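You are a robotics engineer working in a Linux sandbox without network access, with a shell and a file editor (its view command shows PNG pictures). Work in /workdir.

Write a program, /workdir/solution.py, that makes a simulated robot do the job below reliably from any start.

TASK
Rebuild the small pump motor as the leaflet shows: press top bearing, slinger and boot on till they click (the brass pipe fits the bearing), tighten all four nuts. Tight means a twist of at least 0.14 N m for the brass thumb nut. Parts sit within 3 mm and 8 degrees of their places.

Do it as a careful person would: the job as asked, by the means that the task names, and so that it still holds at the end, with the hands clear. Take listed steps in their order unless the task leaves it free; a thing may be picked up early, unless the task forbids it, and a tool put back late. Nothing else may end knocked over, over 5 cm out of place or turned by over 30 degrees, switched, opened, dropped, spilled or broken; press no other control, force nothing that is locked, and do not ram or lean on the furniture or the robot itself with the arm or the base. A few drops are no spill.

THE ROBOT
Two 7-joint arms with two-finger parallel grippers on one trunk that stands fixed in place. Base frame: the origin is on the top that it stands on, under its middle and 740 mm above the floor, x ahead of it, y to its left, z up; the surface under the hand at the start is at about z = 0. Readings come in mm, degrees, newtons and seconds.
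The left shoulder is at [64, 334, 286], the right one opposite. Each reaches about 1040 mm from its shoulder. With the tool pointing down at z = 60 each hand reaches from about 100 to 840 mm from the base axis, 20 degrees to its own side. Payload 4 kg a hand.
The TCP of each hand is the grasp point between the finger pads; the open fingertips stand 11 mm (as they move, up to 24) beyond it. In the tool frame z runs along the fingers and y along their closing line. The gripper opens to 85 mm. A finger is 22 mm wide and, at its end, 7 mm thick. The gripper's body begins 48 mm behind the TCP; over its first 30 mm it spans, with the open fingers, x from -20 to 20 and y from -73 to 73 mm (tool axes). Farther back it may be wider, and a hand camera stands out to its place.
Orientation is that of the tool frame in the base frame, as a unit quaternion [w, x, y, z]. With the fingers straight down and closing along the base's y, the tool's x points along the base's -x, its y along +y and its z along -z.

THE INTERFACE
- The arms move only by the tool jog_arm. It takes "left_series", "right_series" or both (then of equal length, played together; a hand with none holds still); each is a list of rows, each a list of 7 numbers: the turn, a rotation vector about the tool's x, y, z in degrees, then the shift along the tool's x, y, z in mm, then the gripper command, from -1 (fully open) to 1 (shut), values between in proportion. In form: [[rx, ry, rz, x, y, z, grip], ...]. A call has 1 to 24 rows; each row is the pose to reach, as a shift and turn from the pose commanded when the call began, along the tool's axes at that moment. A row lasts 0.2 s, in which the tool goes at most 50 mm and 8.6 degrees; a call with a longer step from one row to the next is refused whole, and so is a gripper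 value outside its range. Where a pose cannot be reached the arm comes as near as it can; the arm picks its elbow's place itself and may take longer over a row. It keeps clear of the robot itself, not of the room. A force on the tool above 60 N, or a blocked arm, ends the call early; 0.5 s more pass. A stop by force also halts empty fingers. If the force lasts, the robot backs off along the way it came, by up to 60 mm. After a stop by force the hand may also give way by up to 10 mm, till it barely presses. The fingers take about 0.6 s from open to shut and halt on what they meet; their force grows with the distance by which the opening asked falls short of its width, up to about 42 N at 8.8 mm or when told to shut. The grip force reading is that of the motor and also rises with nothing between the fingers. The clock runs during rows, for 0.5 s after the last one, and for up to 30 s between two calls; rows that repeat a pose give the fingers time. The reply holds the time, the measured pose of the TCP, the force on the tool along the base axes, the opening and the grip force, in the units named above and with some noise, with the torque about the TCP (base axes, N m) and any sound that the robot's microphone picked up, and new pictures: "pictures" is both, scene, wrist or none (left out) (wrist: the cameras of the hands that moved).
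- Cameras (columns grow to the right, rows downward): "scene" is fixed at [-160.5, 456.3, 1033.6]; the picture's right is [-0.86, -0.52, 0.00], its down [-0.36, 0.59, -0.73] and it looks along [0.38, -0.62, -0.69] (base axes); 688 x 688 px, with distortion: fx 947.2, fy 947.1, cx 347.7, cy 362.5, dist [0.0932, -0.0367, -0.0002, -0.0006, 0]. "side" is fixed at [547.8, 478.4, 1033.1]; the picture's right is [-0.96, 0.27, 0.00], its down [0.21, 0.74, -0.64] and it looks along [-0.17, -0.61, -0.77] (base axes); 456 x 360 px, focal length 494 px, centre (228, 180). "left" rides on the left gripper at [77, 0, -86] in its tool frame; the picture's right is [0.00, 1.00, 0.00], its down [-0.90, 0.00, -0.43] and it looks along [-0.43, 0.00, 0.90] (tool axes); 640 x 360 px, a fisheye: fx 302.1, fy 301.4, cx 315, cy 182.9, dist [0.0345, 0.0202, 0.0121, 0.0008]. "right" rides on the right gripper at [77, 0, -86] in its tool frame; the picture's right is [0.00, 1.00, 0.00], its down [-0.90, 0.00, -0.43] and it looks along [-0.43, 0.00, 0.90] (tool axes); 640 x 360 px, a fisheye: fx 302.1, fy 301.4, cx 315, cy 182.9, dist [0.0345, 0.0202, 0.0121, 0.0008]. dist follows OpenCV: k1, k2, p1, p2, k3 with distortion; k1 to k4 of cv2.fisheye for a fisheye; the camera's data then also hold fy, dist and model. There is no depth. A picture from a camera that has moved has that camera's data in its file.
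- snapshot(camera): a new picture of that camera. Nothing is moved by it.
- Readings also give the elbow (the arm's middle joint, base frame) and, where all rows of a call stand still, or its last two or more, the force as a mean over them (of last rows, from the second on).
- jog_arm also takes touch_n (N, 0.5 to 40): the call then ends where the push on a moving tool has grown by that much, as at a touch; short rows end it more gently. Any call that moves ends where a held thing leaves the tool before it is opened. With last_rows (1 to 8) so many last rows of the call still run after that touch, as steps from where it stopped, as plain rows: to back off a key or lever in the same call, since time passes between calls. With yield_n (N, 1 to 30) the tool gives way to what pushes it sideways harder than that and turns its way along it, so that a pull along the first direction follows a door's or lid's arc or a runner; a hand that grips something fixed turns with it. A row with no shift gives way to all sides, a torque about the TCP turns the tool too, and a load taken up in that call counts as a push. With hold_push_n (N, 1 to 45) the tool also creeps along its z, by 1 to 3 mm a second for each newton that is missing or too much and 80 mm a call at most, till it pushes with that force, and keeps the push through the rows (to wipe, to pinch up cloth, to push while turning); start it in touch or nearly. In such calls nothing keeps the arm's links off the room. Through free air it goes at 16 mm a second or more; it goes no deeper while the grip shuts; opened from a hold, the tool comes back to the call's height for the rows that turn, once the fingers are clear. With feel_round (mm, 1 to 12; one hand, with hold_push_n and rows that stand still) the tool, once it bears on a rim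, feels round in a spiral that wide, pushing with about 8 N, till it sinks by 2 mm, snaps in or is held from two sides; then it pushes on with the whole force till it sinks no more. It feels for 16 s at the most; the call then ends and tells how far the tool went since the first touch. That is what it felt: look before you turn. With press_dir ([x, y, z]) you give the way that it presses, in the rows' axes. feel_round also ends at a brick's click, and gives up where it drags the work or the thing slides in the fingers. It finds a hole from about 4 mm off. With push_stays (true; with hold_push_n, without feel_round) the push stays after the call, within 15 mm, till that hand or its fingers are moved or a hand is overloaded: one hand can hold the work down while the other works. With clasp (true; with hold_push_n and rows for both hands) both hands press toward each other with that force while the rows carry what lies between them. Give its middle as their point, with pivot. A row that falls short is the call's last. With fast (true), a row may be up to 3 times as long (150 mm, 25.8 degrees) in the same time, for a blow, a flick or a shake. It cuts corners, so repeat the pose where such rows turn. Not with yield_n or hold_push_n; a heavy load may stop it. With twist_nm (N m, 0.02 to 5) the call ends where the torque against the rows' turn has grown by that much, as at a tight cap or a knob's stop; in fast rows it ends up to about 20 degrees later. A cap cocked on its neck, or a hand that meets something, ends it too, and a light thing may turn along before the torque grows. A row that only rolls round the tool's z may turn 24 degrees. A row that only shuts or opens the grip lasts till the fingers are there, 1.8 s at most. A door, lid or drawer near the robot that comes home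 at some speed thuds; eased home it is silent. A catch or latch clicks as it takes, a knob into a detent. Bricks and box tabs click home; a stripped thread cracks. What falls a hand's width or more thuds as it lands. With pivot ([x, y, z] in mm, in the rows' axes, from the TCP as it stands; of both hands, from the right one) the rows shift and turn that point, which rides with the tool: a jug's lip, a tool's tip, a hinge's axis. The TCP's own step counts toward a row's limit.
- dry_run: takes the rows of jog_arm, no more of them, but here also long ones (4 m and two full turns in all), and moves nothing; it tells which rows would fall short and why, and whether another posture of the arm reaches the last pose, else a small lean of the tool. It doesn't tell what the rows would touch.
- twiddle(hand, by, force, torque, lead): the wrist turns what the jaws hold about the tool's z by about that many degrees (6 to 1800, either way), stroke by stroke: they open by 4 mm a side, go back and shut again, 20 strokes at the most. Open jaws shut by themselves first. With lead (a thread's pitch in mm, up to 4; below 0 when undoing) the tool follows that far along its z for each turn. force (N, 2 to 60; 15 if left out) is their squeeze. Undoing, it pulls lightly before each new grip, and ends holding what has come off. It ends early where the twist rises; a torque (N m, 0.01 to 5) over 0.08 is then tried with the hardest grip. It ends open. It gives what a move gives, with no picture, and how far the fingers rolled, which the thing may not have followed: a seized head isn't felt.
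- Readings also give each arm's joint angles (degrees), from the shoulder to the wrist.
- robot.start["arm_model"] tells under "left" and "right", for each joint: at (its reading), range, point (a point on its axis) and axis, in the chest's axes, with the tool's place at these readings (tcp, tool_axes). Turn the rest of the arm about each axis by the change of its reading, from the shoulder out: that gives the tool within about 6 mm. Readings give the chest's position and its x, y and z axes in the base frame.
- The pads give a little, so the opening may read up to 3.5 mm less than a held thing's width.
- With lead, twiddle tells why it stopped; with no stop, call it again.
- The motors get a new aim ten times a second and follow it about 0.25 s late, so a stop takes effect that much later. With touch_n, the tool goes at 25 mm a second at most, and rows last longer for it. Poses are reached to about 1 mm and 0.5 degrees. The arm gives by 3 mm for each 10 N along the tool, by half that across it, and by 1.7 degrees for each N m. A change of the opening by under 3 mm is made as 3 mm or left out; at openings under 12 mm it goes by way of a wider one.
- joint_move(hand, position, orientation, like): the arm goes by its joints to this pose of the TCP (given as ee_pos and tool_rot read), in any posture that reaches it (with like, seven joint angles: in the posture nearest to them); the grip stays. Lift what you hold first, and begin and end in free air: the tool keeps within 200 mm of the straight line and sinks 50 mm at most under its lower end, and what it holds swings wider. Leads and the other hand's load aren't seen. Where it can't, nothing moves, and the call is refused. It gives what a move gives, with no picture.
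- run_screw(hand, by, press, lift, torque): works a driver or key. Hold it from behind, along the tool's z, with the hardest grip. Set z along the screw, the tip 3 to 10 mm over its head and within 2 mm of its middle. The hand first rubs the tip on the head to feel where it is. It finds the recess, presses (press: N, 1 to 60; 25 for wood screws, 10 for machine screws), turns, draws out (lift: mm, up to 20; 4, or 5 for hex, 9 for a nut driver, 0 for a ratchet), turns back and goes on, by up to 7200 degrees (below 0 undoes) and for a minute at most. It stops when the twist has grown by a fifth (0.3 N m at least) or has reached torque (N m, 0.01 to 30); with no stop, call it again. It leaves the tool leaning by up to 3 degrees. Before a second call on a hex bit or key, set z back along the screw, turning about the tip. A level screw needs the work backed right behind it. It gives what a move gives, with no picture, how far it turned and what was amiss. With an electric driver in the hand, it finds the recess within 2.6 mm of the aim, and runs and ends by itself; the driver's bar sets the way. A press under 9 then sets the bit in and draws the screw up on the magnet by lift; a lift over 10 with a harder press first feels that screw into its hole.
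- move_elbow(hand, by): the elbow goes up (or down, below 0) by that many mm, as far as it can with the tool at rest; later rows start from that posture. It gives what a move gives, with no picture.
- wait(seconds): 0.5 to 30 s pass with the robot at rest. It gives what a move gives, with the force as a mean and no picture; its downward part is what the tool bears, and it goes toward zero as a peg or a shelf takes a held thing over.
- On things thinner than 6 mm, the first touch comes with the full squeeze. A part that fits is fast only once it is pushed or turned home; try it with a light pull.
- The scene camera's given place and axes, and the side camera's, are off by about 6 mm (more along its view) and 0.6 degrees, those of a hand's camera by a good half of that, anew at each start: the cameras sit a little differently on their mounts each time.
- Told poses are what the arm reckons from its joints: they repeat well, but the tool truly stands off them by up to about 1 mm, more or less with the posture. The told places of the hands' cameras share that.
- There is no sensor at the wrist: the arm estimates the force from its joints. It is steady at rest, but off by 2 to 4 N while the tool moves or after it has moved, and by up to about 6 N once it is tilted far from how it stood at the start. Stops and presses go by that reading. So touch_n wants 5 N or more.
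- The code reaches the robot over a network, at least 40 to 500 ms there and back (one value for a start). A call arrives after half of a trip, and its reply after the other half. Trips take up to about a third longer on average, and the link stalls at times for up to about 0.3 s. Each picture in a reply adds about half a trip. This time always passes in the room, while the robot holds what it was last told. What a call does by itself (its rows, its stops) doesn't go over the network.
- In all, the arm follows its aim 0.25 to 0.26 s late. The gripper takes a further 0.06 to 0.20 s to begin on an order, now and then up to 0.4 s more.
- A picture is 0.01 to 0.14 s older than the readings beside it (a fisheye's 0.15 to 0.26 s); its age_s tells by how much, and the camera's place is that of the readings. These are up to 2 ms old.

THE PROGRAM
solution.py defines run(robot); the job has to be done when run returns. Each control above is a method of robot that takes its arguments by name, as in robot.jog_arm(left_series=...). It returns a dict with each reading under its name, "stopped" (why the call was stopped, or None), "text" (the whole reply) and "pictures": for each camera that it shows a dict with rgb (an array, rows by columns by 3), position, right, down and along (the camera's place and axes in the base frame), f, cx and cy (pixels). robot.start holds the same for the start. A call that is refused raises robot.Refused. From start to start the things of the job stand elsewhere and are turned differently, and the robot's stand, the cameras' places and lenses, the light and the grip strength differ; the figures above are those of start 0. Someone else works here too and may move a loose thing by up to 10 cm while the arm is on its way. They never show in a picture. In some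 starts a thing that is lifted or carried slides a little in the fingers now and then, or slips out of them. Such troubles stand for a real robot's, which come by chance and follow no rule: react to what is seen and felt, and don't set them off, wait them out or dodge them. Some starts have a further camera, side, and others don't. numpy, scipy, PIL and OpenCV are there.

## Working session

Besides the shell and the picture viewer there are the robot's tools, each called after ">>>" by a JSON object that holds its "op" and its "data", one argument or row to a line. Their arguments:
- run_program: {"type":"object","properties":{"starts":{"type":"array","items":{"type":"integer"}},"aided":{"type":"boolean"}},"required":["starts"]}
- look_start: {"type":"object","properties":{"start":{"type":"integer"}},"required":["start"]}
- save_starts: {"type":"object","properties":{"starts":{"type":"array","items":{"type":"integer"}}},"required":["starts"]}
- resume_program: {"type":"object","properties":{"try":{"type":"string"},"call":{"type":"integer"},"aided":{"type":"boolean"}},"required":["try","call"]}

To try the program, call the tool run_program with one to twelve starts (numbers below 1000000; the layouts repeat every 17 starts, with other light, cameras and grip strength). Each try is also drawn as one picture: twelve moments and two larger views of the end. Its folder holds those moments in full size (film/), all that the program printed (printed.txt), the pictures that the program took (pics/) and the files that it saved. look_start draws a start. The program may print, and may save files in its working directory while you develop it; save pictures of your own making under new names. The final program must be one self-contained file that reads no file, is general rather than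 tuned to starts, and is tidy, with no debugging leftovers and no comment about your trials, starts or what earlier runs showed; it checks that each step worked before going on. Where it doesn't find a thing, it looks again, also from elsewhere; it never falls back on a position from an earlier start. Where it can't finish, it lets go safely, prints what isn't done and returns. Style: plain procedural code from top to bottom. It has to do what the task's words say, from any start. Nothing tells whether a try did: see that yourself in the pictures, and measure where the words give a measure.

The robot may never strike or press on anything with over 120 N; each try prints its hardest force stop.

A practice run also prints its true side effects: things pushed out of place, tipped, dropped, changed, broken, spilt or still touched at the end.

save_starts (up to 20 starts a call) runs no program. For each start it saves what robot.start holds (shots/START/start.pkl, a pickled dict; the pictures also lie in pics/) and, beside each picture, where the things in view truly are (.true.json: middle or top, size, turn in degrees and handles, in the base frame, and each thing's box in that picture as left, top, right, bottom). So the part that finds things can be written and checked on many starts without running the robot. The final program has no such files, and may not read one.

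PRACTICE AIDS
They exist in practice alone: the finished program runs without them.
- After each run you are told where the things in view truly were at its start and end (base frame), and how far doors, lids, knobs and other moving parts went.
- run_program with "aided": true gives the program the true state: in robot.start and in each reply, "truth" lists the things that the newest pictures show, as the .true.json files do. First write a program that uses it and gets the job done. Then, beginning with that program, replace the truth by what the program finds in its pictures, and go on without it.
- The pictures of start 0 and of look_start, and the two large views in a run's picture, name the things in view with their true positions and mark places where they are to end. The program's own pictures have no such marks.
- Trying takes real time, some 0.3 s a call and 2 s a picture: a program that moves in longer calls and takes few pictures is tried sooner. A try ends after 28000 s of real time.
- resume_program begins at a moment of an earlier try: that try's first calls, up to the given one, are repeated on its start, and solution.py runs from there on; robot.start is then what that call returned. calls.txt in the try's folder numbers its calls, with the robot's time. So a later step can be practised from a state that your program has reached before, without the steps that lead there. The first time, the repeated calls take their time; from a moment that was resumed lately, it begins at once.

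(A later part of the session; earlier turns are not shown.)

View /workdir/v/a.png

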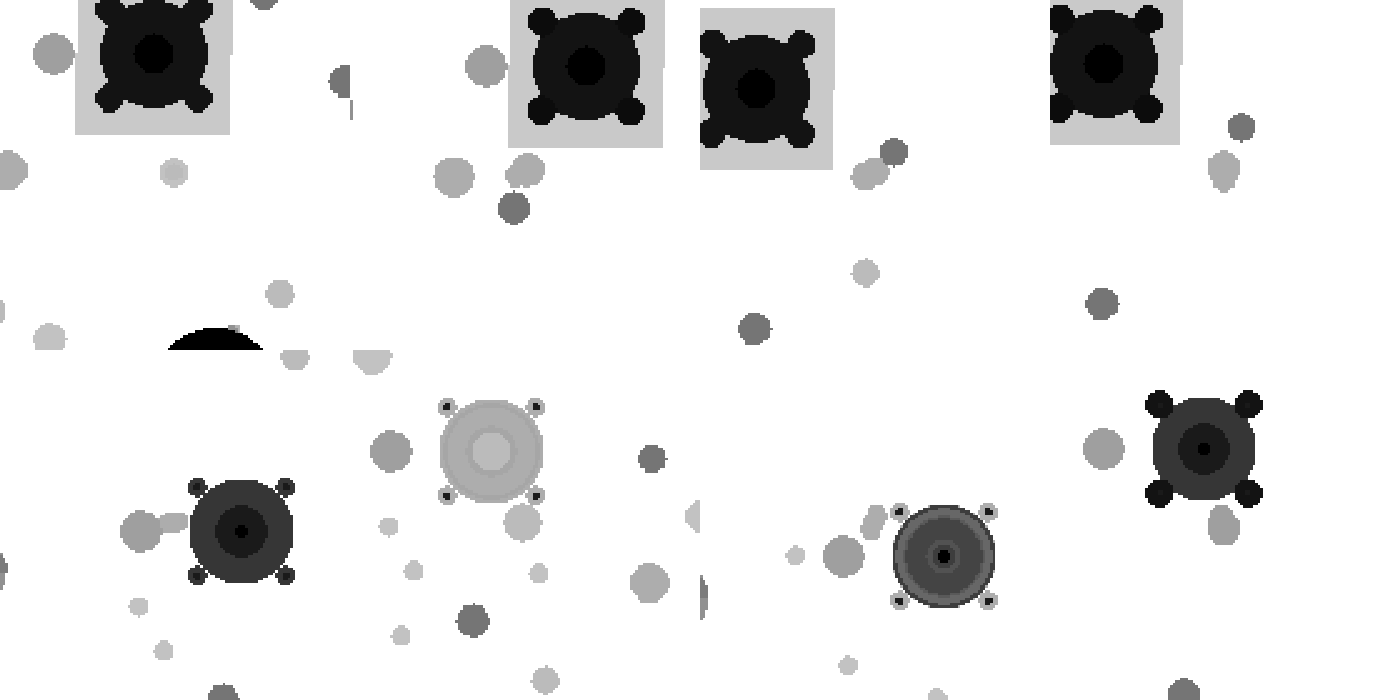

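```bash
cd /workdir; wc -l dev/src/*; cat dev/src/10_head.py dev/src/12_dbg.py dev/src/15_parts.py dev/src/20_geom.py
```

```text
    21 dev/src/10_head.py
    43 dev/src/12_dbg.py
    59 dev/src/15_parts.py
    98 dev/src/20_geom.py
    36 dev/src/25_hand.py
   128 dev/src/30_edges.py
    70 dev/src/35_jig.py
   290 dev/src/40_find.py
   137 dev/src/45_room.py
   256 dev/src/50_arm.py
   183 dev/src/55_survey.py
   434 dev/src/60_pick.py
   168 dev/src/70_fit.py
   204 dev/src/90_main.py
  2127 total
"""Rebuilds the small pump motor on its jig, in the order of the leaflet.

The right hand does the work and finds everything with its own camera; the left hand is parked.
Lengths are in mm and angles in degrees. A hand pose is [x, y, z, heading, lean]: the heading is
the direction in which the hand's camera sticks out, the lean tips the wrist toward that side.
"""
import contextlib
import functools
import heapq
import itertools
import math
from collections import Counter
from types import SimpleNamespace

import cv2
import numpy as np
from scipy.spatial.transform import Rotation

# What is known about the robot and the bench while the program runs.
S = SimpleNamespace()

import traceback, time, pickle, base64, zlib
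np.set_printoptions(suppress=True, precision=1, linewidth=200)
T0 = time.time(); LOG = open('log.txt', 'w'); CALLS = [0]; PICS = [0]; TAG = ['']
def log(*a):
    print('[%d %.0f/%.0f]' % (CALLS[0], S.reply.get('time_s', 0), time.time() - T0), *[round(float(x), 2) if isinstance(x, (float, np.floating)) else x for x in a], file=LOG, flush=True)
def note(control, arguments):
    CALLS[0] += 1; r = S.reply
    extra = [k + (': %s' % (v,) if v is not None and v is not True else '') for k, v in r.items() if not k.startswith(('left_', 'right_', 'chest', 'text', 'time_s', 'pictures', 'stopped', 'truth', 'arm_model', 'right joints'))]
    extra += ['TEXT ' + l for l in r.get('text', '').splitlines() if l.strip() and not l.startswith(('left_', 'right_', 'chest', 'time_s', 'right joints', 'left joints', 'stopped')) and not any(l[:12] in e for e in extra)]
    opts = {k: v for k, v in arguments.items() if k not in ('right_series', 'left_series', 'pictures', 'position', 'orientation', 'like', 'hand')}
    if 'right_ee_pos' in r:
        log('   ', control[:5], opts or '', np.r_[tool()[0], here()[3:]], 'w', r['right_width'], 'g%.0f' % r['right_grip_force'], 'F', np.array(r['right_ft_force']), (r['stopped'] or '').replace('the force on the tool changed by as much as was asked','TOUCH').replace('(right hand)','').split('; the commanded')[0], *extra)
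    else: log('   ', control, opts, *extra)
    watch_truth()
def keep(picture):
    PICS[0] += 1; tcp, R = tool()
    pickle.dump(dict(picture, tcp=tcp, R=R, width=opening(), tag=TAG[0], mount=S.mount, held=S.held, jig=getattr(S, 'jig', None), jig_yaw=getattr(S, 'jig_yaw', 0), truth=S.reply.get('truth')), open('p%03d.pkl' % PICS[0], 'wb'))
    log('    picture', PICS[0], TAG[0])
def checkpoint(step, name):
    TAG[0] = str(step)
    pickle.dump({k: v for k, v in vars(S).items() if k not in ('robot', 'reply', 'dbg', 'cams')}, open('state_%s.pkl' % step, 'wb'))
    log('=== step', step, 'after call', CALLS[0], name)
    if step >= LAST: S.heights = None; del STEPS[1:]; raise Done
def restore(steps):
    if STATE:
        vars(S).update(pickle.loads(zlib.decompress(base64.b64decode(STATE)))); del steps[:int(FIRST)]
    return bool(STATE)
SEEN = []
class Done(Exception): pass
def watch_truth():
    for t in S.reply.get('truth') or []:
        c = np.array(t['centre'])
        if S.held and S.held.kind in t['name'] and np.linalg.norm(c - held_foot()) < t['size'][2] / 2 + 25: continue
        if not any(n == t['name'] and np.linalg.norm(c - o) < 2.5 and abs(k - t['tilt']) < 3 for n, o, k in SEEN):
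            if sum(n == t['name'] for n, o, k in SEEN) >= max([v for k, v in COUNTS.items() if k in t['name']] + [1]) - ('nut' in t['name']):
                log('    TRUTH', t['name'], t['centre'], 'yaw', t['yaw'], 'tilt', t['tilt'], t['foot_top_z'])
            SEEN.append((t['name'], c, t['tilt']))
def versus_truth():
    tcp, R = tool(); h = S.held
    for t in S.reply.get('truth') or []:
        mid = tcp + R @ (h.foot + h.axes[:, 2] * t['size'][2] / 2)
        if h.kind in t['name'] and np.linalg.norm(t['centre'] - mid) < 30:
            log('    held truly off by', (t['centre'] - mid) @ R, 'tilt', t['tilt'], 'told tilt', round(math.degrees(math.acos(min(1, (R @ h.axes)[2, 2]))), 1))

# The jig, in its own frame: x points away from its label, z up from the bench.
STUDS = [(35.35, 35.35), (35.35, -35.35), (-35.35, -35.35), (-35.35, 35.35)]
STUD_TOP = 128.8
SHAFT_TOP = 160.
CUP = (0., 80.3)
PITCH = 0.8
PLATE = 8

# What stands on the jig's plate, as upright tubes (place, inner radius, outer radius, foot, top),
# and what some parts add to that beyond their plain shapes.
JIG_TUBES = [((0, 0), 0, 15.3, 8, 16), ((0, 0), 15.3, 19.6, 8, 27), ((0, 0), 19.6, 41.3, 8, 22), ((0, 0), 35.5, 38, 22, 27),
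             (CUP, 0, 16, 0, 32), *[(stud, 0, r, 8, top) for stud in STUDS for r, top in ((7.3, 22), (2.5, STUD_TOP))]]
ADDED_TUBES = {'stator': [((0, 0), 19.6, 38.3, 30, 72)], 'fan': [((0, 0), 14, 30, 86.5, 95.5)],
               'bell': [(stud, 0, 7.3, 102, 110) for stud in STUDS]}

# Colours relative to the green mat: the logs of brightness, red over green and blue over green,
# and how far each may stray.
COLOURS = {
    'mat': ((-0.3, 0, 0), (0.7, 0.05, 0.05)),
    'glare': ((0.5, 0.15, 0), (0.25, 0.08, 0.2)),
    'steel': ((-0.2, 0.15, 0.07), (0.7, 0.07, 0.07)),
    'cream': ((0.1, 0.18, 0.03), (0.4, 0.07, 0.07)),
    'black': ((-1.2, 0.09, 0.05), (0.7, 0.15, 0.15)),
    'red': ((-0.6, 1, 0.2), (0.9, 0.5, 0.14)),
    'copper': ((-1.1, 0.75, -0.4), (0.8, 0.3, 0.25)),
    'brass': ((-0.2, 0.27, -0.55), (0.8, 0.15, 0.35)),
    'blue': ((-0.2, -0.33, 0.32), (0.9, 0.2, 0.12)),
    'orange': ((0, 0.58, -0.8), (0.6, 0.25, 0.6)),
}

# The parts as upright tubes (inner radius, outer radius, foot, top, colour); the first is the plainest.
SHAPES = {
    'spring': [(11.8, 14.5, 2, 5.5, 'steel')],
    'bearing': [(8, 12.4, 0, 9, 'red'), (5, 8, 0, 9, None), (12.4, 15, 0, 9, None)],
    'stator': [(22, 32, 10, 63, 'copper'), (38.3, 41, 0, 80, 'black')],
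    'rotor': [(0, 16.9, 48.5, 51, 'steel'), (12.7, 16.9, 48.5, 51, None), (0, 18.3, 21, 48.5, None),
              (0, 4.8, 0, 126, None), (0, 3.5, 126, 138, None)],
    'fan': [(8.8, 30, 8.5, 10.5, 'cream'), (5, 8.8, 0, 28, 'cream'), (8.8, 13, 0, 3, None)],
    'sleeve': [(5.3, 7.8, 0, 12, 'brass')],
    'bell': [(20, 41.3, 4, 12, 'steel'), (6.6, 20, 12, 32, 'steel')],
    'spacer': [(2.9, 7, 0, 10, 'black')],
    'nut': [(2.5, 10.7, 4, 13, 'brass'), (2.5, 6, 0, 4, None)],
    'slinger': [(5, 8.5, 0, 11.4, 'blue'), (8.5, 12.5, 0, 2, 'blue')],
    'capacitor': [(0, 11.5, 54, 55.2, 'cream'), (0, 12.6, 0, 54, None)],
    'boot': [(0, 13.3, 19.8, 21.8, 'orange'), (12.8, 15.5, 0, 19.8, None)],
    'pipe': [(5.6, 10.4, 58, 64, 'brass'), (5.6, 7.6, 0, 58, None)],
}
TERMINALS = (0, 5, 57, 62, 'brass')
EITHER_WAY_UP = ('spring', 'bearing', 'sleeve', 'spacer')
COUNTS = {'bearing': 2, 'spacer': 4, 'nut': 4}

# Where each part is held: its radius there, the fingertips' height, and the height of what lies under them.
GRIPS = {
    'spring': (14.5, 3, 0), 'bearing': (15, 4, 0), 'stator': (41, 56, 0), 'rotor': (5, 102, 49),
    'fan': (8.8, 21.5, 19.5), 'sleeve': (7.8, 3, 0), 'bell': (20, 20, 15), 'spacer': (7, 2.5, 0),
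    'nut': (10.7, 4.5, 0), 'slinger': (8.5, 3.5, 2), 'capacitor': (12.5, 36, 0), 'boot': (15.3, 6, 0),
    'pipe': (10.2, 48, 0),
}

# ---------------------------------------------------------------- geometry and cameras

def wrap(angle, period=360):
    return (angle + period / 2) % period - period / 2


def unit(angle):
    return np.array([math.cos(math.radians(angle)), math.sin(math.radians(angle))])


def bearing_of(v):
    return math.degrees(math.atan2(v[1], v[0]))


def turn_about(axis, angle):
    x, y, z = axis
    k = np.array([[0, -z, y], [z, 0, -x], [-y, x, 0]])
    return np.eye(3) + math.sin(math.radians(angle)) * k + (1 - math.cos(math.radians(angle))) * k @ k


def turn_between(axes, other):
    return Rotation.from_matrix(axes.T @ other).as_rotvec(degrees=True)


def spin(angle):
    return turn_about((0, 0, 1), angle)


def tool_axes(heading, lean):
    return spin(heading) @ turn_about((0, 1, 0), lean) @ np.diag([1., -1, -1])


def disc_grid(radius, step):
    g = np.arange(-round(radius / step), round(radius / step) + 1) * step
    points = np.stack(np.meshgrid(g, g, [0.]), -1).reshape(-1, 3)
    return points[np.linalg.norm(points, axis=1) <= radius + 1e-6]


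def project(cam, points):
    """The pixels at which points of the base frame show."""
    v = (np.asarray(points, float) - cam.eye) @ cam.axes.T
    k, r = cam.dist, np.hypot(v[..., 0], v[..., 1]) + 1e-9
    if cam.fisheye:
        t = np.minimum(np.arctan2(r, v[..., 2]), 1.5)
        t2 = t * t
        t = t * (1 + t2 * (k[0] + t2 * (k[1] + t2 * (k[2] + t2 * k[3]))))
    else:
        t = r / np.maximum(v[..., 2], 1e-3)
        t2 = np.minimum(t * t, 1)
        t = t * (1 + t2 * (k[0] + t2 * k[1]))
    return cam.centre + cam.focal * v[..., :2] * (t / r)[..., None]


def sample(image, pixels):
    """The image at these pixels; zero outside of it."""
    flat = np.asarray(pixels, np.float32).reshape(-1, 2)
    padded = np.zeros((-(-len(flat) // 256) * 256 or 256, 2), np.float32)
    padded[:len(flat)] = flat
    values = cv2.remap(image, padded.reshape(-1, 256, 2), None, cv2.INTER_LINEAR)
    return values.reshape(len(padded), -1)[:len(flat)].reshape(pixels.shape[:-1] + image.shape[2:])


def mounted(cam, mount):
    """The camera with its mount's error (a shift and a turn in its own axes) taken out."""
    out = SimpleNamespace(**vars(cam))
    out.eye = cam.told_eye + mount[:3] @ cam.told_axes
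    out.axes = Rotation.from_rotvec(mount[3:6], degrees=True).as_matrix() @ cam.told_axes
    return out


def read_picture(picture):
    """A picture with its camera, its edge directions and its colours relative to the green mat."""
    u, _, vt = np.linalg.svd(np.array([picture['right'], picture['down'], picture['along']], float))
    cam = SimpleNamespace(
        told_eye=np.array(picture['position'], float), told_axes=u @ vt,
        focal=np.array([picture['f'], picture.get('fy', picture['f'])]),
        centre=np.array([picture['cx'], picture['cy']]), dist=picture.get('dist', [0] * 5),
        fisheye=picture.get('model') == 'fisheye',
        screens=[], likes={}, image=cv2.GaussianBlur(np.asarray(picture['rgb'], np.float32), (0, 0), 0.6))
    cam.rgb = picture['rgb']  #DBG
    cam.clear = np.zeros(cam.image.shape[:2], np.float32)
    cam.clear[3:-3, 3:-3] = 1
    logs = np.log(cam.image + 4)
    cam.image = np.sqrt(128 * cam.image + 500) * 2
    cam.image += cv2.GaussianBlur(cam.image - cam.image.mean(2, keepdims=True), (0, 0), 0.7) * 1.5
    dx, dy = (cv2.Sobel(cam.image, -1, a, 1 - a, scale=1 / 8) for a in (1, 0))
    cam.tensor = np.dstack([(dx * dx).sum(2), (dx * dy).sum(2), (dy * dy).sum(2)])
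    tone = np.dstack([logs[..., 1], logs[..., 0] - logs[..., 1], logs[..., 2] - logs[..., 1]])
    some = tone[::3, ::3].reshape(-1, 3)
    green = some[(some[:, 1] + some[:, 2] < -0.2) & (some[:, 1:].max(1) < -0.02) & (some[:, 0] > 3.8)]
    mat = np.median(green, 0) if len(green) > 200 else np.float32([4.9, -0.16, -0.14])
    cam.tone = np.clip(tone - mat, np.float32([-9, -9, -1.1]), np.float32([9, 1.4, 9]))
    green = np.float32(np.hypot(*cv2.split(cv2.GaussianBlur(cam.tone, (0, 0), 1))[1:]) < 0.07)
    shade, weight = (cv2.GaussianBlur(image, (0, 0), 14) for image in (green * cam.tone[..., 0], green))
    cam.tone[..., 0] -= np.minimum(0.8 * shade / (weight + 0.1), 0)
    return mounted(cam, np.zeros(6))
```

```bash
cd /workdir; cat dev/src/25_hand.py dev/src/30_edges.py
```

```text
# ---------------------------------------------------------------- the shape of the hand

def fingertip(width):
    """How far the fingertips stand beyond the TCP at this opening."""
    return math.sqrt(57.15 ** 2 - (width / 2 - 5.3) ** 2) - 32.7


def finger_boxes(width):
    """Boxes (x, y and z ranges in the tool frame) round the finger on the +y side."""
    t, h = fingertip(width), width / 2
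    return [(-11, 11, h, h + 7.5, t - 10, t), (-11, 11, h, h + 10, t - 22, t - 10),
            (-11, 11, h, h + 13, t - 38, t - 22), (-20, 20, h - 3, h + 26, t - 50, t - 38),
            (-20, 20, h / 2, h + 31, t - 75, t - 50)]


def box_points(box, step):
    sides = [np.linspace(box[i], box[i + 1], math.ceil((box[i + 1] - box[i]) / step) + 1) for i in (0, 2, 4)]
    return np.stack(np.meshgrid(*sides), -1).reshape(-1, 3)


def blank_out(cam, points):
    """Marks what lies behind these points (a convex body) as unseen."""
    hull = cv2.convexHull(np.clip(project(cam, points), -2000, 2000).round().astype(np.int32))
    cv2.fillConvexPoly(cam.clear, hull, 0)
    cv2.polylines(cam.clear, [hull], True, 0, 2)


def hand_view(picture, tcp, axes, width):
    """A picture of the hand's camera, with the fingers blanked out."""
    cam = mounted(read_picture(picture), S.mount)
    cam.tcp, cam.tool = tcp, axes
    for box in finger_boxes(width):
        for side in (1, -1):
            blank_out(cam, box_points(box, 20) * [1, side, 1] @ axes.T + tcp)
    return cam

# ---------------------------------------------------------------- fitting outlines to edges

def circle(x, y, z, r, count=None):
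    """Points on a level circle, each followed by its tangent."""
    count = count or int(np.clip(4 * r, 20, 64))
    a = (np.arange(count) + 0.5) * 2 * np.pi / count
    return np.stack([x + r * np.cos(a), y + r * np.sin(a), z + 0 * a, -np.sin(a), np.cos(a), 0 * a], 1)


def segment(a, b, count):
    a, b = np.array(a, float), np.array(b, float)
    along = a + (b - a) * (np.arange(count)[:, None] + 0.5) / count
    return np.hstack([along, np.tile((b - a) / np.linalg.norm(b - a), (count, 1))])


def flanks(x, y, r, z0, z1, eye):
    """The two upright lines that bound a cylinder as it is seen from the eye."""
    d = eye[:2] - [x, y]
    if np.linalg.norm(d) < r + 20:
        return np.zeros((0, 6))
    half = math.degrees(math.acos(r / np.linalg.norm(d)))
    feet = [[x, y] + r * unit(bearing_of(d) + side * half) for side in (1, -1)]
    return np.vstack([segment([*p, z0], [*p, z1], int((z1 - z0) / 1.6) + 1) for p in feet])


def placed(edges, origin, axes):
    return np.hstack([edges[:, :3] @ axes.T + origin, edges[:, 3:] @ axes.T])


def hidden(points, eye, tubes, slack=0.35):
    """Which points lie behind tubes (inner radius, outer radius, foot, top) about the z axis."""
    d, out = eye - points, np.zeros(len(points), bool)
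    d[d[:, 2] == 0, 2] = 1e-3
    nearest = -(points[:, :2] * d[:, :2]).sum(1) / ((d[:, :2] ** 2).sum(1) + 1e-9)
    for inner, outer, z0, z1 in tubes:
        t0, t1 = np.sort([(z - points[:, 2]) / d[:, 2] for z in (z0 + slack, z1 - slack)], 0).clip(0, 1)
        r = [np.hypot(*(points[:, :2] + t[:, None] * d[:, :2]).T) for t in (t0, t1, np.clip(nearest, t0, t1))]
        out |= (t1 > t0) & (r[2] < outer - slack) & (np.maximum(r[0], r[1]) > (inner + slack if inner else -1))
    return out


def visibility(cam, points):
    """Whether points are in the picture, clear of the fingers and of the tubes that are given as the camera's screens."""
    seen = sample(cam.clear, project(cam, points))
    for origin, tubes in cam.screens:
        seen *= ~hidden(points.reshape(-1, 3) - origin, cam.eye - origin, tubes).reshape(seen.shape)
    return seen


def in_view(cam, edges):
    return edges[visibility(cam, edges[:, :3]) > 0.9]


def pixels_and_normals(cam, edges):
    pixels = project(cam, edges[:, :3])
    t = project(cam, edges[:, :3] + 0.1 * edges[:, 3:]) - pixels
    t /= np.linalg.norm(t, axis=1, keepdims=True) + 1e-9
    return pixels, np.stack([t[:, 1], -t[:, 0]], 1)


def lengths(cam, edges):
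    """How much of each piece of an outline is left as the camera sees it slantwise."""
    rays = edges[:, :3] - cam.eye
    return np.linalg.norm(np.cross(rays, edges[:, 3:]), axis=1) / np.linalg.norm(rays, axis=1) + 1e-6


def shifted(cam, image, points, shifts):
    """The image at these points, for each small shift of them."""
    pixels = project(cam, points)
    slope = np.stack([project(cam, points + e) - pixels for e in np.eye(3)], -1)
    return sample(image, pixels + np.einsum('pij,sj->spi', slope, shifts))


def edge_score(cam, edges, shifts):
    """For each shift of the outline, how well it lies on edges of its own direction (up to 1)."""
    if not len(edges):
        return np.zeros(len(shifts))
    n, t = pixels_and_normals(cam, edges)[1], shifted(cam, cam.tensor, edges[:, :3], shifts)
    across = t[..., 0] * n[:, 0] ** 2 + 2 * t[..., 1] * n[:, 0] * n[:, 1] + t[..., 2] * n[:, 1] ** 2
    g = np.sqrt(np.maximum(across, 0)) - np.sqrt(np.maximum(t[..., 0] + t[..., 2] - across, 0))
    return np.average(g / (np.abs(g) + 12), 1, lengths(cam, edges))


def nearest_edges(cam, pixels, normals, reach):
    """The strongest edge near each pixel along its normal: where it lies, and its weight."""
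    s = np.arange(-math.ceil(2 * reach) - 3, math.ceil(2 * reach) + 4) * 0.5
    tangents = np.stack([-normals[:, 1], normals[:, 0]], 1)
    profile = sum(sample(cam.image, (pixels + k * tangents)[:, None] + s[:, None] * normals[:, None])
                  for k in (-1, 0, 1)) / 3
    g, s = np.linalg.norm(profile[:, 3:] - profile[:, :-3], axis=2), s[2:-3] + 0.25
    peaks = g[:, 1:-1] * (g[:, 1:-1] >= np.maximum(g[:, :-2], g[:, 2:]))
    i, rows = np.argmax(peaks * np.exp(-0.5 * (1.5 * s / reach) ** 2), 1), np.arange(len(g))
    a, b, c = g[rows, i], g[rows, i + 1], g[rows, i + 2]
    offset = s[i] + 0.25 * np.clip((a - c) / np.minimum(a - 2 * b + c, -1e-6), -1, 1)
    return pixels + offset[:, None] * normals, np.clip((peaks[rows, i] - 4) / 16, 0, 1)


def fit_edges(model, start, spread, reaches=(2.5, 2, 1.5), prior=None):
    """Fits model(x), a list of (camera, outline), to the pictures.

    Returns x and the share of the outline that lies on an edge.
    """
    x, spread = np.array(start, float), np.array(spread, float)
    prior = x.copy() if prior is None else np.array(prior, float)
    if sum(len(edges) for _, edges in model(x)) < 8:
        return x, 0.
    for reach in reaches:
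        found = []
        for cam, edges in model(x):
            pixels, normals = pixels_and_normals(cam, edges)
            found.append((normals, *nearest_edges(cam, pixels, normals, reach)))

        def misfit(x):
            return np.concatenate([((project(cam, edges[:, :3]) - at) * normals).sum(1)
                                   for (cam, edges), (normals, at, _) in zip(model(x), found)])

        strength, r0 = np.concatenate([f[2] for f in found]), misfit(x)
        slope = np.stack([(misfit(x + 0.01 * e) - r0) / 0.01 for e in np.eye(len(x))], 1)
        step = np.zeros(len(x))
        for k in range(6):
            w = strength / (1 + ((r0 + slope @ step) / max(0.4, reach / (2 + k))) ** 2)
            normal = slope.T @ (w[:, None] * slope) + np.diag(spread ** -2)
            step = -np.linalg.solve(normal, slope.T @ (w * r0) + (x - prior) / spread ** 2)
        x = x + step
    S.dbg = (model(x), found, np.sqrt(np.diag(np.linalg.inv(normal))))  #DBG
    return x, float(np.mean((np.abs(r0 + slope @ step) < 0.7) & (strength > 0.2)))
```

```bash
cd /workdir; cat dev/src/35_jig.py dev/src/40_find.py
```

```text
# ---------------------------------------------------------------- the jig

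def jig_outline(eye):
    """The edges of the bare jig that show from the eye, in the jig's frame."""
    edges = [segment((x, -45, 8), (x, 45, 8), 24) for x in (-64.1, -52.5)]
    edges += [circle(0, 0, 26.9, 15.25), circle(0, 0, 26.9, 19.6)]
    if eye[0] < 65:
        edges.append(segment((65.1, -58, 8), (65.1, 58, 8), 24))
    for side in (1, -1):
        edges.append(segment((-64, 45.1 * side, 8), (-52.5, 45.1 * side, 8), 5))
        edges += [circle(58 * end, 54 * side, 11.1, 3.85, 10) for end in (1, -1)]
        if eye[1] * side < 62:
            edges.append(segment((-60, 61.8 * side, 8), (60, 61.8 * side, 8), 24))
    edges += [stud_outline(x, y, 70, eye) for x, y in STUDS]
    return np.vstack(edges)


def stud_outline(x, y, foot, eye):
    tip = circle(x, y, STUD_TOP, 2.35, 16)
    away = (tip[:, :2] - [x, y]) @ unit(bearing_of([x, y] - eye[:2])) > 0.3
    return np.vstack([tip[away], flanks(x, y, 2.35, foot, STUD_TOP - 1, eye)])


def rough_jig(cams):
    """Looks for a blue square with a grey middle in green surroundings. Returns its place or None."""
    x, y = np.meshgrid(np.arange(100, 700, 3.), np.arange(-600, 400, 3.), indexing='ij')
    a, b = np.meshgrid(np.arange(-90, 91, 3.), np.arange(-90, 91, 3.))
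    r, m = np.hypot(a, b), np.maximum(abs(a), abs(b))
    score = 0
    for cam in cams:
        pixels = project(cam, np.dstack([x, y, 0 * x + 8]))
        tone, seen = sample(cam.tone, pixels), sample(cam.clear, pixels)
        blue = seen * (tone[..., 2] > 0.25) * (tone[..., 2] - tone[..., 1] > 0.35)
        green = seen * (np.abs(tone[..., 1:]).max(2) < 0.1)
        score = score + cv2.filter2D(blue, -1, ((m < 60) & (r > 44)) * 1. - (r < 38) - (m > 70))
        score = score + cv2.filter2D(green, -1, (m > 70) * 0.15 - (m < 60) * 0.5)
    best = np.unravel_index(score.argmax(), score.shape)
    log('rough jig', x[best], y[best], score[best])
    return np.array([x[best], y[best]]) if score[best] > 500 else None


def calibrate(cams, rough):
    """Fits the camera's mount and the jig's pose to views of the jig. Returns them and the fit's quality."""
    origin, shifts, outlines, found = np.array([*rough, 0]), disc_grid(22, 1), [], []
    for cam in cams:
        flat = jig_outline(cam.eye - origin)
        flat = flat[flat[:, 2] < 12]
        yaws = [np.median([f[1] for f in found])] if found else np.arange(-9, 10, 1.5)
        scores = np.array([edge_score(cam, in_view(cam, placed(flat, origin, spin(a))), shifts) for a in yaws])
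        i, j = np.unravel_index(scores.argmax(), scores.shape)
        found.append((origin + shifts[j], yaws[i]))
    slope = np.vstack([np.hstack([np.eye(2), -cam.told_axes[:, :2].T]) for cam in cams])
    guess = np.linalg.solve(slope.T @ slope + np.diag([0, 0, 0.01, 0.01, 0.01]),
                            slope.T @ np.concatenate([f[0][:2] for f in found]))
    origin, axes = np.array([*guess[:2], 0]), spin(found[0][1])
    for cam in cams:
        cam = mounted(cam, np.array([*guess[2:], 0, 0, 0]))
        edges = in_view(cam, placed(jig_outline((cam.eye - origin) @ axes), origin, axes))
        outlines.append(placed(edges, -origin @ axes, axes.T))

    def model(x):
        return [(mounted(cam, x[:6]), placed(edges, x[6:9], spin(x[9]))) for cam, edges in zip(cams, outlines)]

    start = np.array([*guess[2:], 0, 0, 0, *origin, found[0][1]])
    x, quality = fit_edges(model, start, [4, 4, 4, 0.4, 0.4, 0.4, 9, 9, 0.3, 3], (4, 3, 2.5, 2, 1.5, 1.5),
                           prior=np.r_[np.zeros(6), start[6:]])
    log('calibration', x, quality)
    return x[:6], x[6:9], x[9], quality


# ---------------------------------------------------------------- how parts look

def radius_of(kind):
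    return max(tube[1] for tube in SHAPES[kind])


def reach_of(kind):
    return 58 if kind == 'bell' else radius_of(kind)


def height_of(kind):
    return max(tube[3] for tube in SHAPES[kind])


def resting(kind, xy, tilt=0, yaw=0, floor=0, **more):
    """A part at rest: its middle is over xy, its top is tilted toward the yaw, and its floor is so high over the bench."""
    return SimpleNamespace(kind=kind, xy=np.array(xy), tilt=tilt, yaw=yaw, floor=floor, tight=False, **more)


def frame_of(part):
    """The place of a resting part's foot, and its axes."""
    axes = spin(part.yaw) @ turn_about((0, 1, 0), part.tilt)
    low = (rim_points(part.kind) @ axes[2]).min() if part.tilt else 0
    return np.array([*(part.xy - axes[:2, 2] * height_of(part.kind) / 2), S.bench + part.floor - low]), axes


@functools.lru_cache(None)
def rim_points(kind):
    """Points on the outer rims of a part, in its own frame."""
    rims = [circle(0, 0, z, outer, 24) for _, outer, *ends, _ in SHAPES[kind] for z in ends]
    return np.vstack(rims + [circle(0, 0, 4, reach_of(kind), 24)] * (kind == 'bell'))[:, :3]


def part_outline(kind, eye):
    """The edges of a part that show from the eye, in the part's frame."""
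    tubes, height = [tube[:4] for tube in SHAPES[kind]], height_of(kind)
    near, far = (3, 2) if eye[2] > height / 2 else (2, 3)
    side_on = np.hypot(*eye[:2]) > 1.2 * abs(eye[2] - height / 2)
    rims = {(r, tube[near]) for tube in tubes for r in tube[:2] if r}
    rims |= {(tube[1], tube[far]) for tube in tubes if side_on or tube[far] in (0, height) and tube[3] - tube[2] > 8}
    edges = [circle(0, 0, z, r) for r, z in sorted(rims)]
    edges += [flanks(0, 0, outer, z0, z1, eye) for _, outer, z0, z1 in tubes if z1 - z0 > (3 if side_on else 15)]
    edges = np.vstack(edges)
    return edges[~hidden(edges[:, :3], eye, tubes)]


def outline_in(cam, kind, foot, axes):
    """The edges of a part that the camera sees, in the base frame."""
    return in_view(cam, placed(part_outline(kind, (cam.eye - foot) @ axes), foot, axes))


def likeness(cam, colour):
    """How much each pixel looks like that colour (0 to 1), also where glare has washed it out."""
    def near(middle, spread):
        return 1 / (1 + (((cam.tone - np.float32(middle)) / np.float32(spread)) ** 2).sum(-1) ** 2 / 4)

    if colour not in cam.likes:
        middle, spread = np.array(COLOURS[colour])
        like = near(middle, spread)
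        if colour in ('red', 'blue', 'orange', 'brass'):
            pale = 0.35 * middle + 0.65 * np.array([0, 0.15, 0.07])
            like = np.maximum(like, 0.85 * near([0.4, *pale[1:]], [0.4, *np.maximum(0.35 * spread[1:], 0.08)]))
        cam.likes[colour] = np.maximum(like, 0.6 * near(*COLOURS['glare'])) if colour == 'brass' else like
    return cam.likes[colour]


@functools.lru_cache(None)
def skin(tube, grown=0):
    """Points all over a tube that has grown by that much."""
    inner, outer, z0, z1 = np.array(tube[:4]) + [0, grown, -grown, grown]
    rings = [(inner + share * (outer - inner), z) for share in (0.3, 0.7) for z in (z0, z1)]
    rings += [(outer, z) for z in np.linspace(z0, z1, 2 + int((z1 - z0) / 5))[1:-1]]
    return np.vstack([circle(0, 0, z, r, 16)[:, :3] for r, z in rings])


def colour_score(cam, part, shifts):
    """For each shift, how well a part has its colours, with the mat all round it and not in its bore.

    A fallen part may show its shaded side, so there it also counts that the part covers the mat.
    On the jig, any other colour will do round the part.
    """
    kind, (foot, axes) = part.kind, frame_of(part)
    tubes, eye = [tube[:4] for tube in SHAPES[kind]], (cam.eye - foot) @ axes

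    def share(points, colour):
        points = in_view(cam, points @ axes.T + foot)
        return shifted(cam, likeness(cam, colour), points, shifts).sum(1) / (len(points) + 1e-6), len(points) ** 0.5

    def shown(tube):
        return skin(tube)[~hidden(skin(tube), eye, tubes)]

    fallen = axes[2, 2] < 0.99
    marks = [TERMINALS] * (3 if fallen else 1) if kind == 'capacitor' else []
    faces = [share(shown(tube), tube[4]) for tube in SHAPES[kind] + marks if tube[4]]
    halo = np.vstack([skin(tube, 2.5) for tube in tubes])
    halo = halo[~hidden(2 * halo - eye, eye, [(0, *tube[1:]) for tube in tubes], -1.2)]
    score = sum(s * weight for s, weight in faces) / (sum(weight for _, weight in faces) + 1e-6)
    if part.floor:
        return score * (1 - 0.7 * share(halo, SHAPES[kind][0][4])[0])
    if kind in ('spring', 'bearing'):
        score *= 1 - share(circle(0, 0, 6, tubes[0][0] / 2.5, 8)[:, :3], SHAPES[kind][0][4])[0]
    if fallen:
        body = np.vstack([shown(tube) for tube in tubes])
        covered = np.maximum(1 - share(body, 'mat')[0], share(body, SHAPES[kind][0][4])[0])
        score = (0.3 + 0.7 * score) * covered ** (2 if kind == 'rotor' else 1)
    return score * (0.3 + 0.7 * share(halo, 'mat')[0])


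def bearable(part, shifts):
    """For each shift, how well a part is borne by the jig and the motor: it is neither sunk into them nor afloat."""
    foot, axes = frame_of(part)
    points = np.vstack([rim_points(part.kind), *map(skin, SHAPES[part.kind])]) @ axes.T + foot
    cells = (points[:, 1::-1] + shifts[:, None, 1::-1] - S.jig[1::-1] + JIG_REACH) / CELL
    sunk, near = ((sample(heights, cells) + S.bench - points[:, 2]).max(1) for heights in S.relief)
    return np.exp(-(np.maximum(sunk - 2, 0) / 3) ** 2 - (np.maximum(-near - 4, 0) / 4) ** 2)


def match(cams, part, reach, step=0.7, leeway=0.):
    """The part at its best place within reach: how sure that is (0 to 1), and how much of the pictures it explains.

    The leeway is added to the score of its edges, where they may be faint or not yet well placed.
    """
    frame, shifts = frame_of(part), disc_grid(reach, step)
    outlines = [outline_in(cam, part.kind, *frame) for cam in cams]
    edges = np.mean([edge_score(cam, outline, shifts) for cam, outline in zip(cams, outlines)], 0)
    colours = np.mean([colour_score(cam, part, shifts) for cam in cams], 0)
    scores = (edges + leeway + 0.2 * (part.kind == 'spring')) * colours
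    if part.floor:
        whole = sum(len(part_outline(part.kind, (cam.eye - frame[0]) @ frame[1])) for cam in cams)
        scores *= bearable(part, shifts) * (sum(map(len, outlines)) / whole) ** 0.5
    best, length = scores.argmax(), sum(lengths(cam, outline).sum() for cam, outline in zip(cams, outlines))
    return resting(part.kind, part.xy + shifts[best, :2], part.tilt, part.yaw, part.floor, sure=scores[best],
                   edges=edges[best], merit=scores[best] * length ** 0.4 * (0.85 if part.tilt % 90 else 1))


# ---------------------------------------------------------------- finding the parts

def view_weight(cam, points):
    """How well the camera sees these points: best from near, from above and clear of the fingers."""
    d = cam.eye - points
    return visibility(cam, points) * (d[..., 2] / (d * d).sum(-1) * 300) ** 4


def best_views(cams, kind, xy, count=4, floor=0):
    rim = circle(*xy, floor + SHAPES[kind][0][3], SHAPES[kind][0][1], 12)[:, :3]
    weights = [(np.mean if floor else np.min)(view_weight(cam, rim)) for cam in cams]
    return [cams[i] for i in np.argsort(weights)[::-1][:count] if weights[i] >= 0.1 * max(weights)]


def examine(cams, kind, xy):
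    """Fits a part that stands upright near xy."""
    return match(best_views(cams, kind, xy), resting(kind, xy), 4 + radius_of(kind) / 5)


def ground_grid(low, high, step=2.):
    x, y = np.meshgrid(np.arange(low[0], high[0], step), np.arange(low[1], high[1], step), indexing='ij')
    return np.dstack([x, y, 0 * x + S.bench])


def colour_map(cams, colour, points):
    """How much a grid of points looks like that colour, like the mat and unlike the mat, over all views."""
    total, weight = 0, 0.02
    for cam in cams:
        w, mat = view_weight(cam, points)[..., None] ** 0.5, likeness(cam, 'mat')
        likes = np.dstack([likeness(cam, colour) * (1 - mat), mat, 1 - mat])
        total, weight = total + w * sample(likes, project(cam, points)), weight + w
    return cv2.split(np.float32(total / weight))


def ring_mean(image, inner, outer):
    g = np.arange(-round(outer / CELL), round(outer / CELL) + 1) * CELL
    ring = np.abs(np.hypot(*np.meshgrid(g, g)) - (inner + outer) / 2) <= (outer - inner) / 2
    return cv2.filter2D(image, -1, ring / ring.sum(), borderType=cv2.BORDER_CONSTANT)


def peaks_of(score, ground, apart, count):
    peaks = np.argwhere((score >= cv2.dilate(score, np.ones((int(apart / CELL) * 2 + 1,) * 2))) & (score > 0.03))
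    return [ground[i, j, :2] for i, j in sorted(peaks, key=lambda p: -score[p[0], p[1]])[:count]]


def candidates(cams, kind, ground):
    """The cells of a ground grid where the part's plainest face has its colour, with the mat round it."""
    inner, outer, _, z, colour = SHAPES[kind][0]
    face, mat, _ = colour_map(cams, colour, ground + [0, 0, z])
    around = ring_mean(mat, radius_of(kind) + 2.1, radius_of(kind) + 8)
    return peaks_of(ring_mean(face, inner, outer) * around ** (2 if kind == 'spacer' else 1), ground, 8, 24)


def is_among(part, parts):
    return any(p.kind == part.kind and np.linalg.norm(p.xy - part.xy) < 6 and abs(p.floor - part.floor) < 12
               for p in parts)


def evidence(part):
    return part.sure + part.edges / 2


def promise(part):
    """The evidence for a match; it counts less where such a part has been reached for in vain."""
    return evidence(part) * (0.6 if is_among(part, S.let_down) else 1)


def find_parts(cams, wanted):
    """The best upright match for each wanted kind of part, so that no two of them overlap."""
    ground = ground_grid(S.jig[:2] + [-420, -490], S.jig[:2] + [190, 240])
    rivals = {'nut', 'sleeve'} if {'nut', 'sleeve'} & set(wanted) else set()
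    matches = [examine(cams, kind, xy) for kind in sorted(set(wanted) | rivals) for xy in candidates(cams, kind, ground)]
    for part in matches:
        part.merit = part.sure + (radius_of(part.kind) > 25)
        if is_among(part, S.let_down):
            part.merit /= 2
    wanted, taken, found = list(wanted), [], []
    for part in sorted(matches, key=lambda p: -p.merit):
        if part.sure < 0.16 or np.abs(part.xy - S.jig[:2]).max() < 62 or any(
                np.linalg.norm(part.xy - p.xy) < radius_of(part.kind) + reach_of(p.kind) - 6 for p in taken):
            continue
        taken.append(part)
        if part.kind in wanted:
            wanted.remove(part.kind)
            found.append(part)
    return found


def make_out(cams, kind, xy, floor=0):
    """The pose, among all in which a part can rest near xy, that suits the pictures best. On the jig its floor is fitted too."""
    size = math.hypot(radius_of(kind), height_of(kind) / 2)
    step, options = (12 if size < 25 else 8 if size < 50 else 5), []
    for tilt in range(0, (31 if floor else 1) if kind == 'spring' else 91 if kind in EITHER_WAY_UP else 181, 30):
        rough = [match(cams, resting(kind, xy, tilt, yaw, floor), size, size / 16, size / 300)
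                 for yaw in range(0, 360 if tilt % 180 else 1, step)]
        peaks = [p for i, p in enumerate(rough) if p.merit >= max(rough[i - 1].merit, rough[(i + 1) % len(rough)].merit)]
        free = [tilt % 180 > 0 and (tilt != 90 or size > 50), tilt % 180 > 0, floor > 0]
        for part in sorted(peaks, key=lambda p: -p.merit)[:5 if tilt == 90 else 2]:
            best = match(cams, part, 1 + size / 12, 0.5)
            for by in (step / 2, step / 2, step / 4, step / 8):
                changes = np.diag([1.2 * by, by, 5 * by / step])[free]
                poses = [best.tilt, best.yaw, best.floor] + np.vstack([changes, -changes])
                best = max([match(cams, resting(kind, best.xy, *pose), 2, 0.5) for pose in poses] + [best], key=lambda p: p.merit)
            options.append(best)
    S.options = sorted(options, key=lambda p: -p.merit)  #DBG
    return max(options, key=lambda p: p.merit)


def ear_outline(yaw):
    rims = [circle(*(50 * unit(yaw + 45 + 90 * i)), 12, r) for i in range(4) for r in (2.9, 7.3)]
    rims = np.vstack(rims)
    return rims[np.hypot(rims[:, 0], rims[:, 1]) > 46]


def pinpoint(cam, part):
    """Measures a part on the bench from close by. Returns whether it is still about where it was."""
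    near = match(screened([cam]) if part.floor else [cam], part, 4 + radius_of(part.kind) / 5)
    log('pinpoint', part.kind, near.xy - part.xy, near.sure, near.edges)
    if (evidence(near) < 0.18) if part.tilt or part.floor else (near.sure < 0.15 and near.edges < 0.45):
        S.let_down.append(part)
        return False
    part.xy = near.xy
    if part.tilt:
        return True
    origin = frame_of(part)[0]
    edges = part_outline(part.kind, cam.eye - origin)
    if part.kind == 'bell':
        part.yaw = max(range(90), key=lambda a: edge_score(
            cam, in_view(cam, placed(ear_outline(a), origin, np.eye(3))), disc_grid(1, 1)).max())
        edges = np.vstack([edges, ear_outline(part.yaw)])
    edges = placed(in_view(cam, placed(edges, origin, np.eye(3))), -origin, np.eye(3))
    x, share = fit_edges(lambda x: [(cam, placed(edges, origin + [x[0], x[1], 0], spin(x[2])))], [0, 0, 0],
                         [1, 1, 1 if part.kind == 'bell' else 0.01])
    log('   fit', x, share)
    part.xy, part.yaw = part.xy + x[:2], part.yaw + x[2]
    return True


def nameplate(cams, xy):
    """Which way the stator's nameplate faces, by how much that is in doubt, and how well each side was seen."""
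    angles = np.arange(360)
    normals = np.array([[*unit(a), 0] for a in angles])
    foot, contrast, weight = normals * 41.3 + [*xy, S.bench], 0, 1e-6
    for cam in cams:
        pixels = project(cam, foot + np.array([[[0, 0, z]] for z in (27, 33, 39, 45, 51, 67, 70, 73)]))
        light, d = sample(cam.tone, pixels)[..., 0], cam.eye - foot - [0, 0, 40]
        facing = (d * normals).sum(1) / (d * d).sum(1) * 300
        w = np.maximum(facing - 0.12, 0) ** 2 * sample(cam.clear, pixels).min(0)
        contrast, weight = contrast + w * (np.median(light[:5], 0) - light[5:].mean(0)), weight + w
    seen = np.minimum(weight / 0.02, 1)
    bright = seen * (np.clip(contrast / weight, 0, 0.6) - 0.3)
    scores = np.array([bright[np.abs(wrap(angles - a)) <= 42].sum() for a in angles])
    likely = wrap(angles[scores > scores.max() - 0.6] - scores.argmax())
    return scores.argmax() + likely.mean(), np.ptp(likely) + 360 * (scores.max() < 4), seen
```

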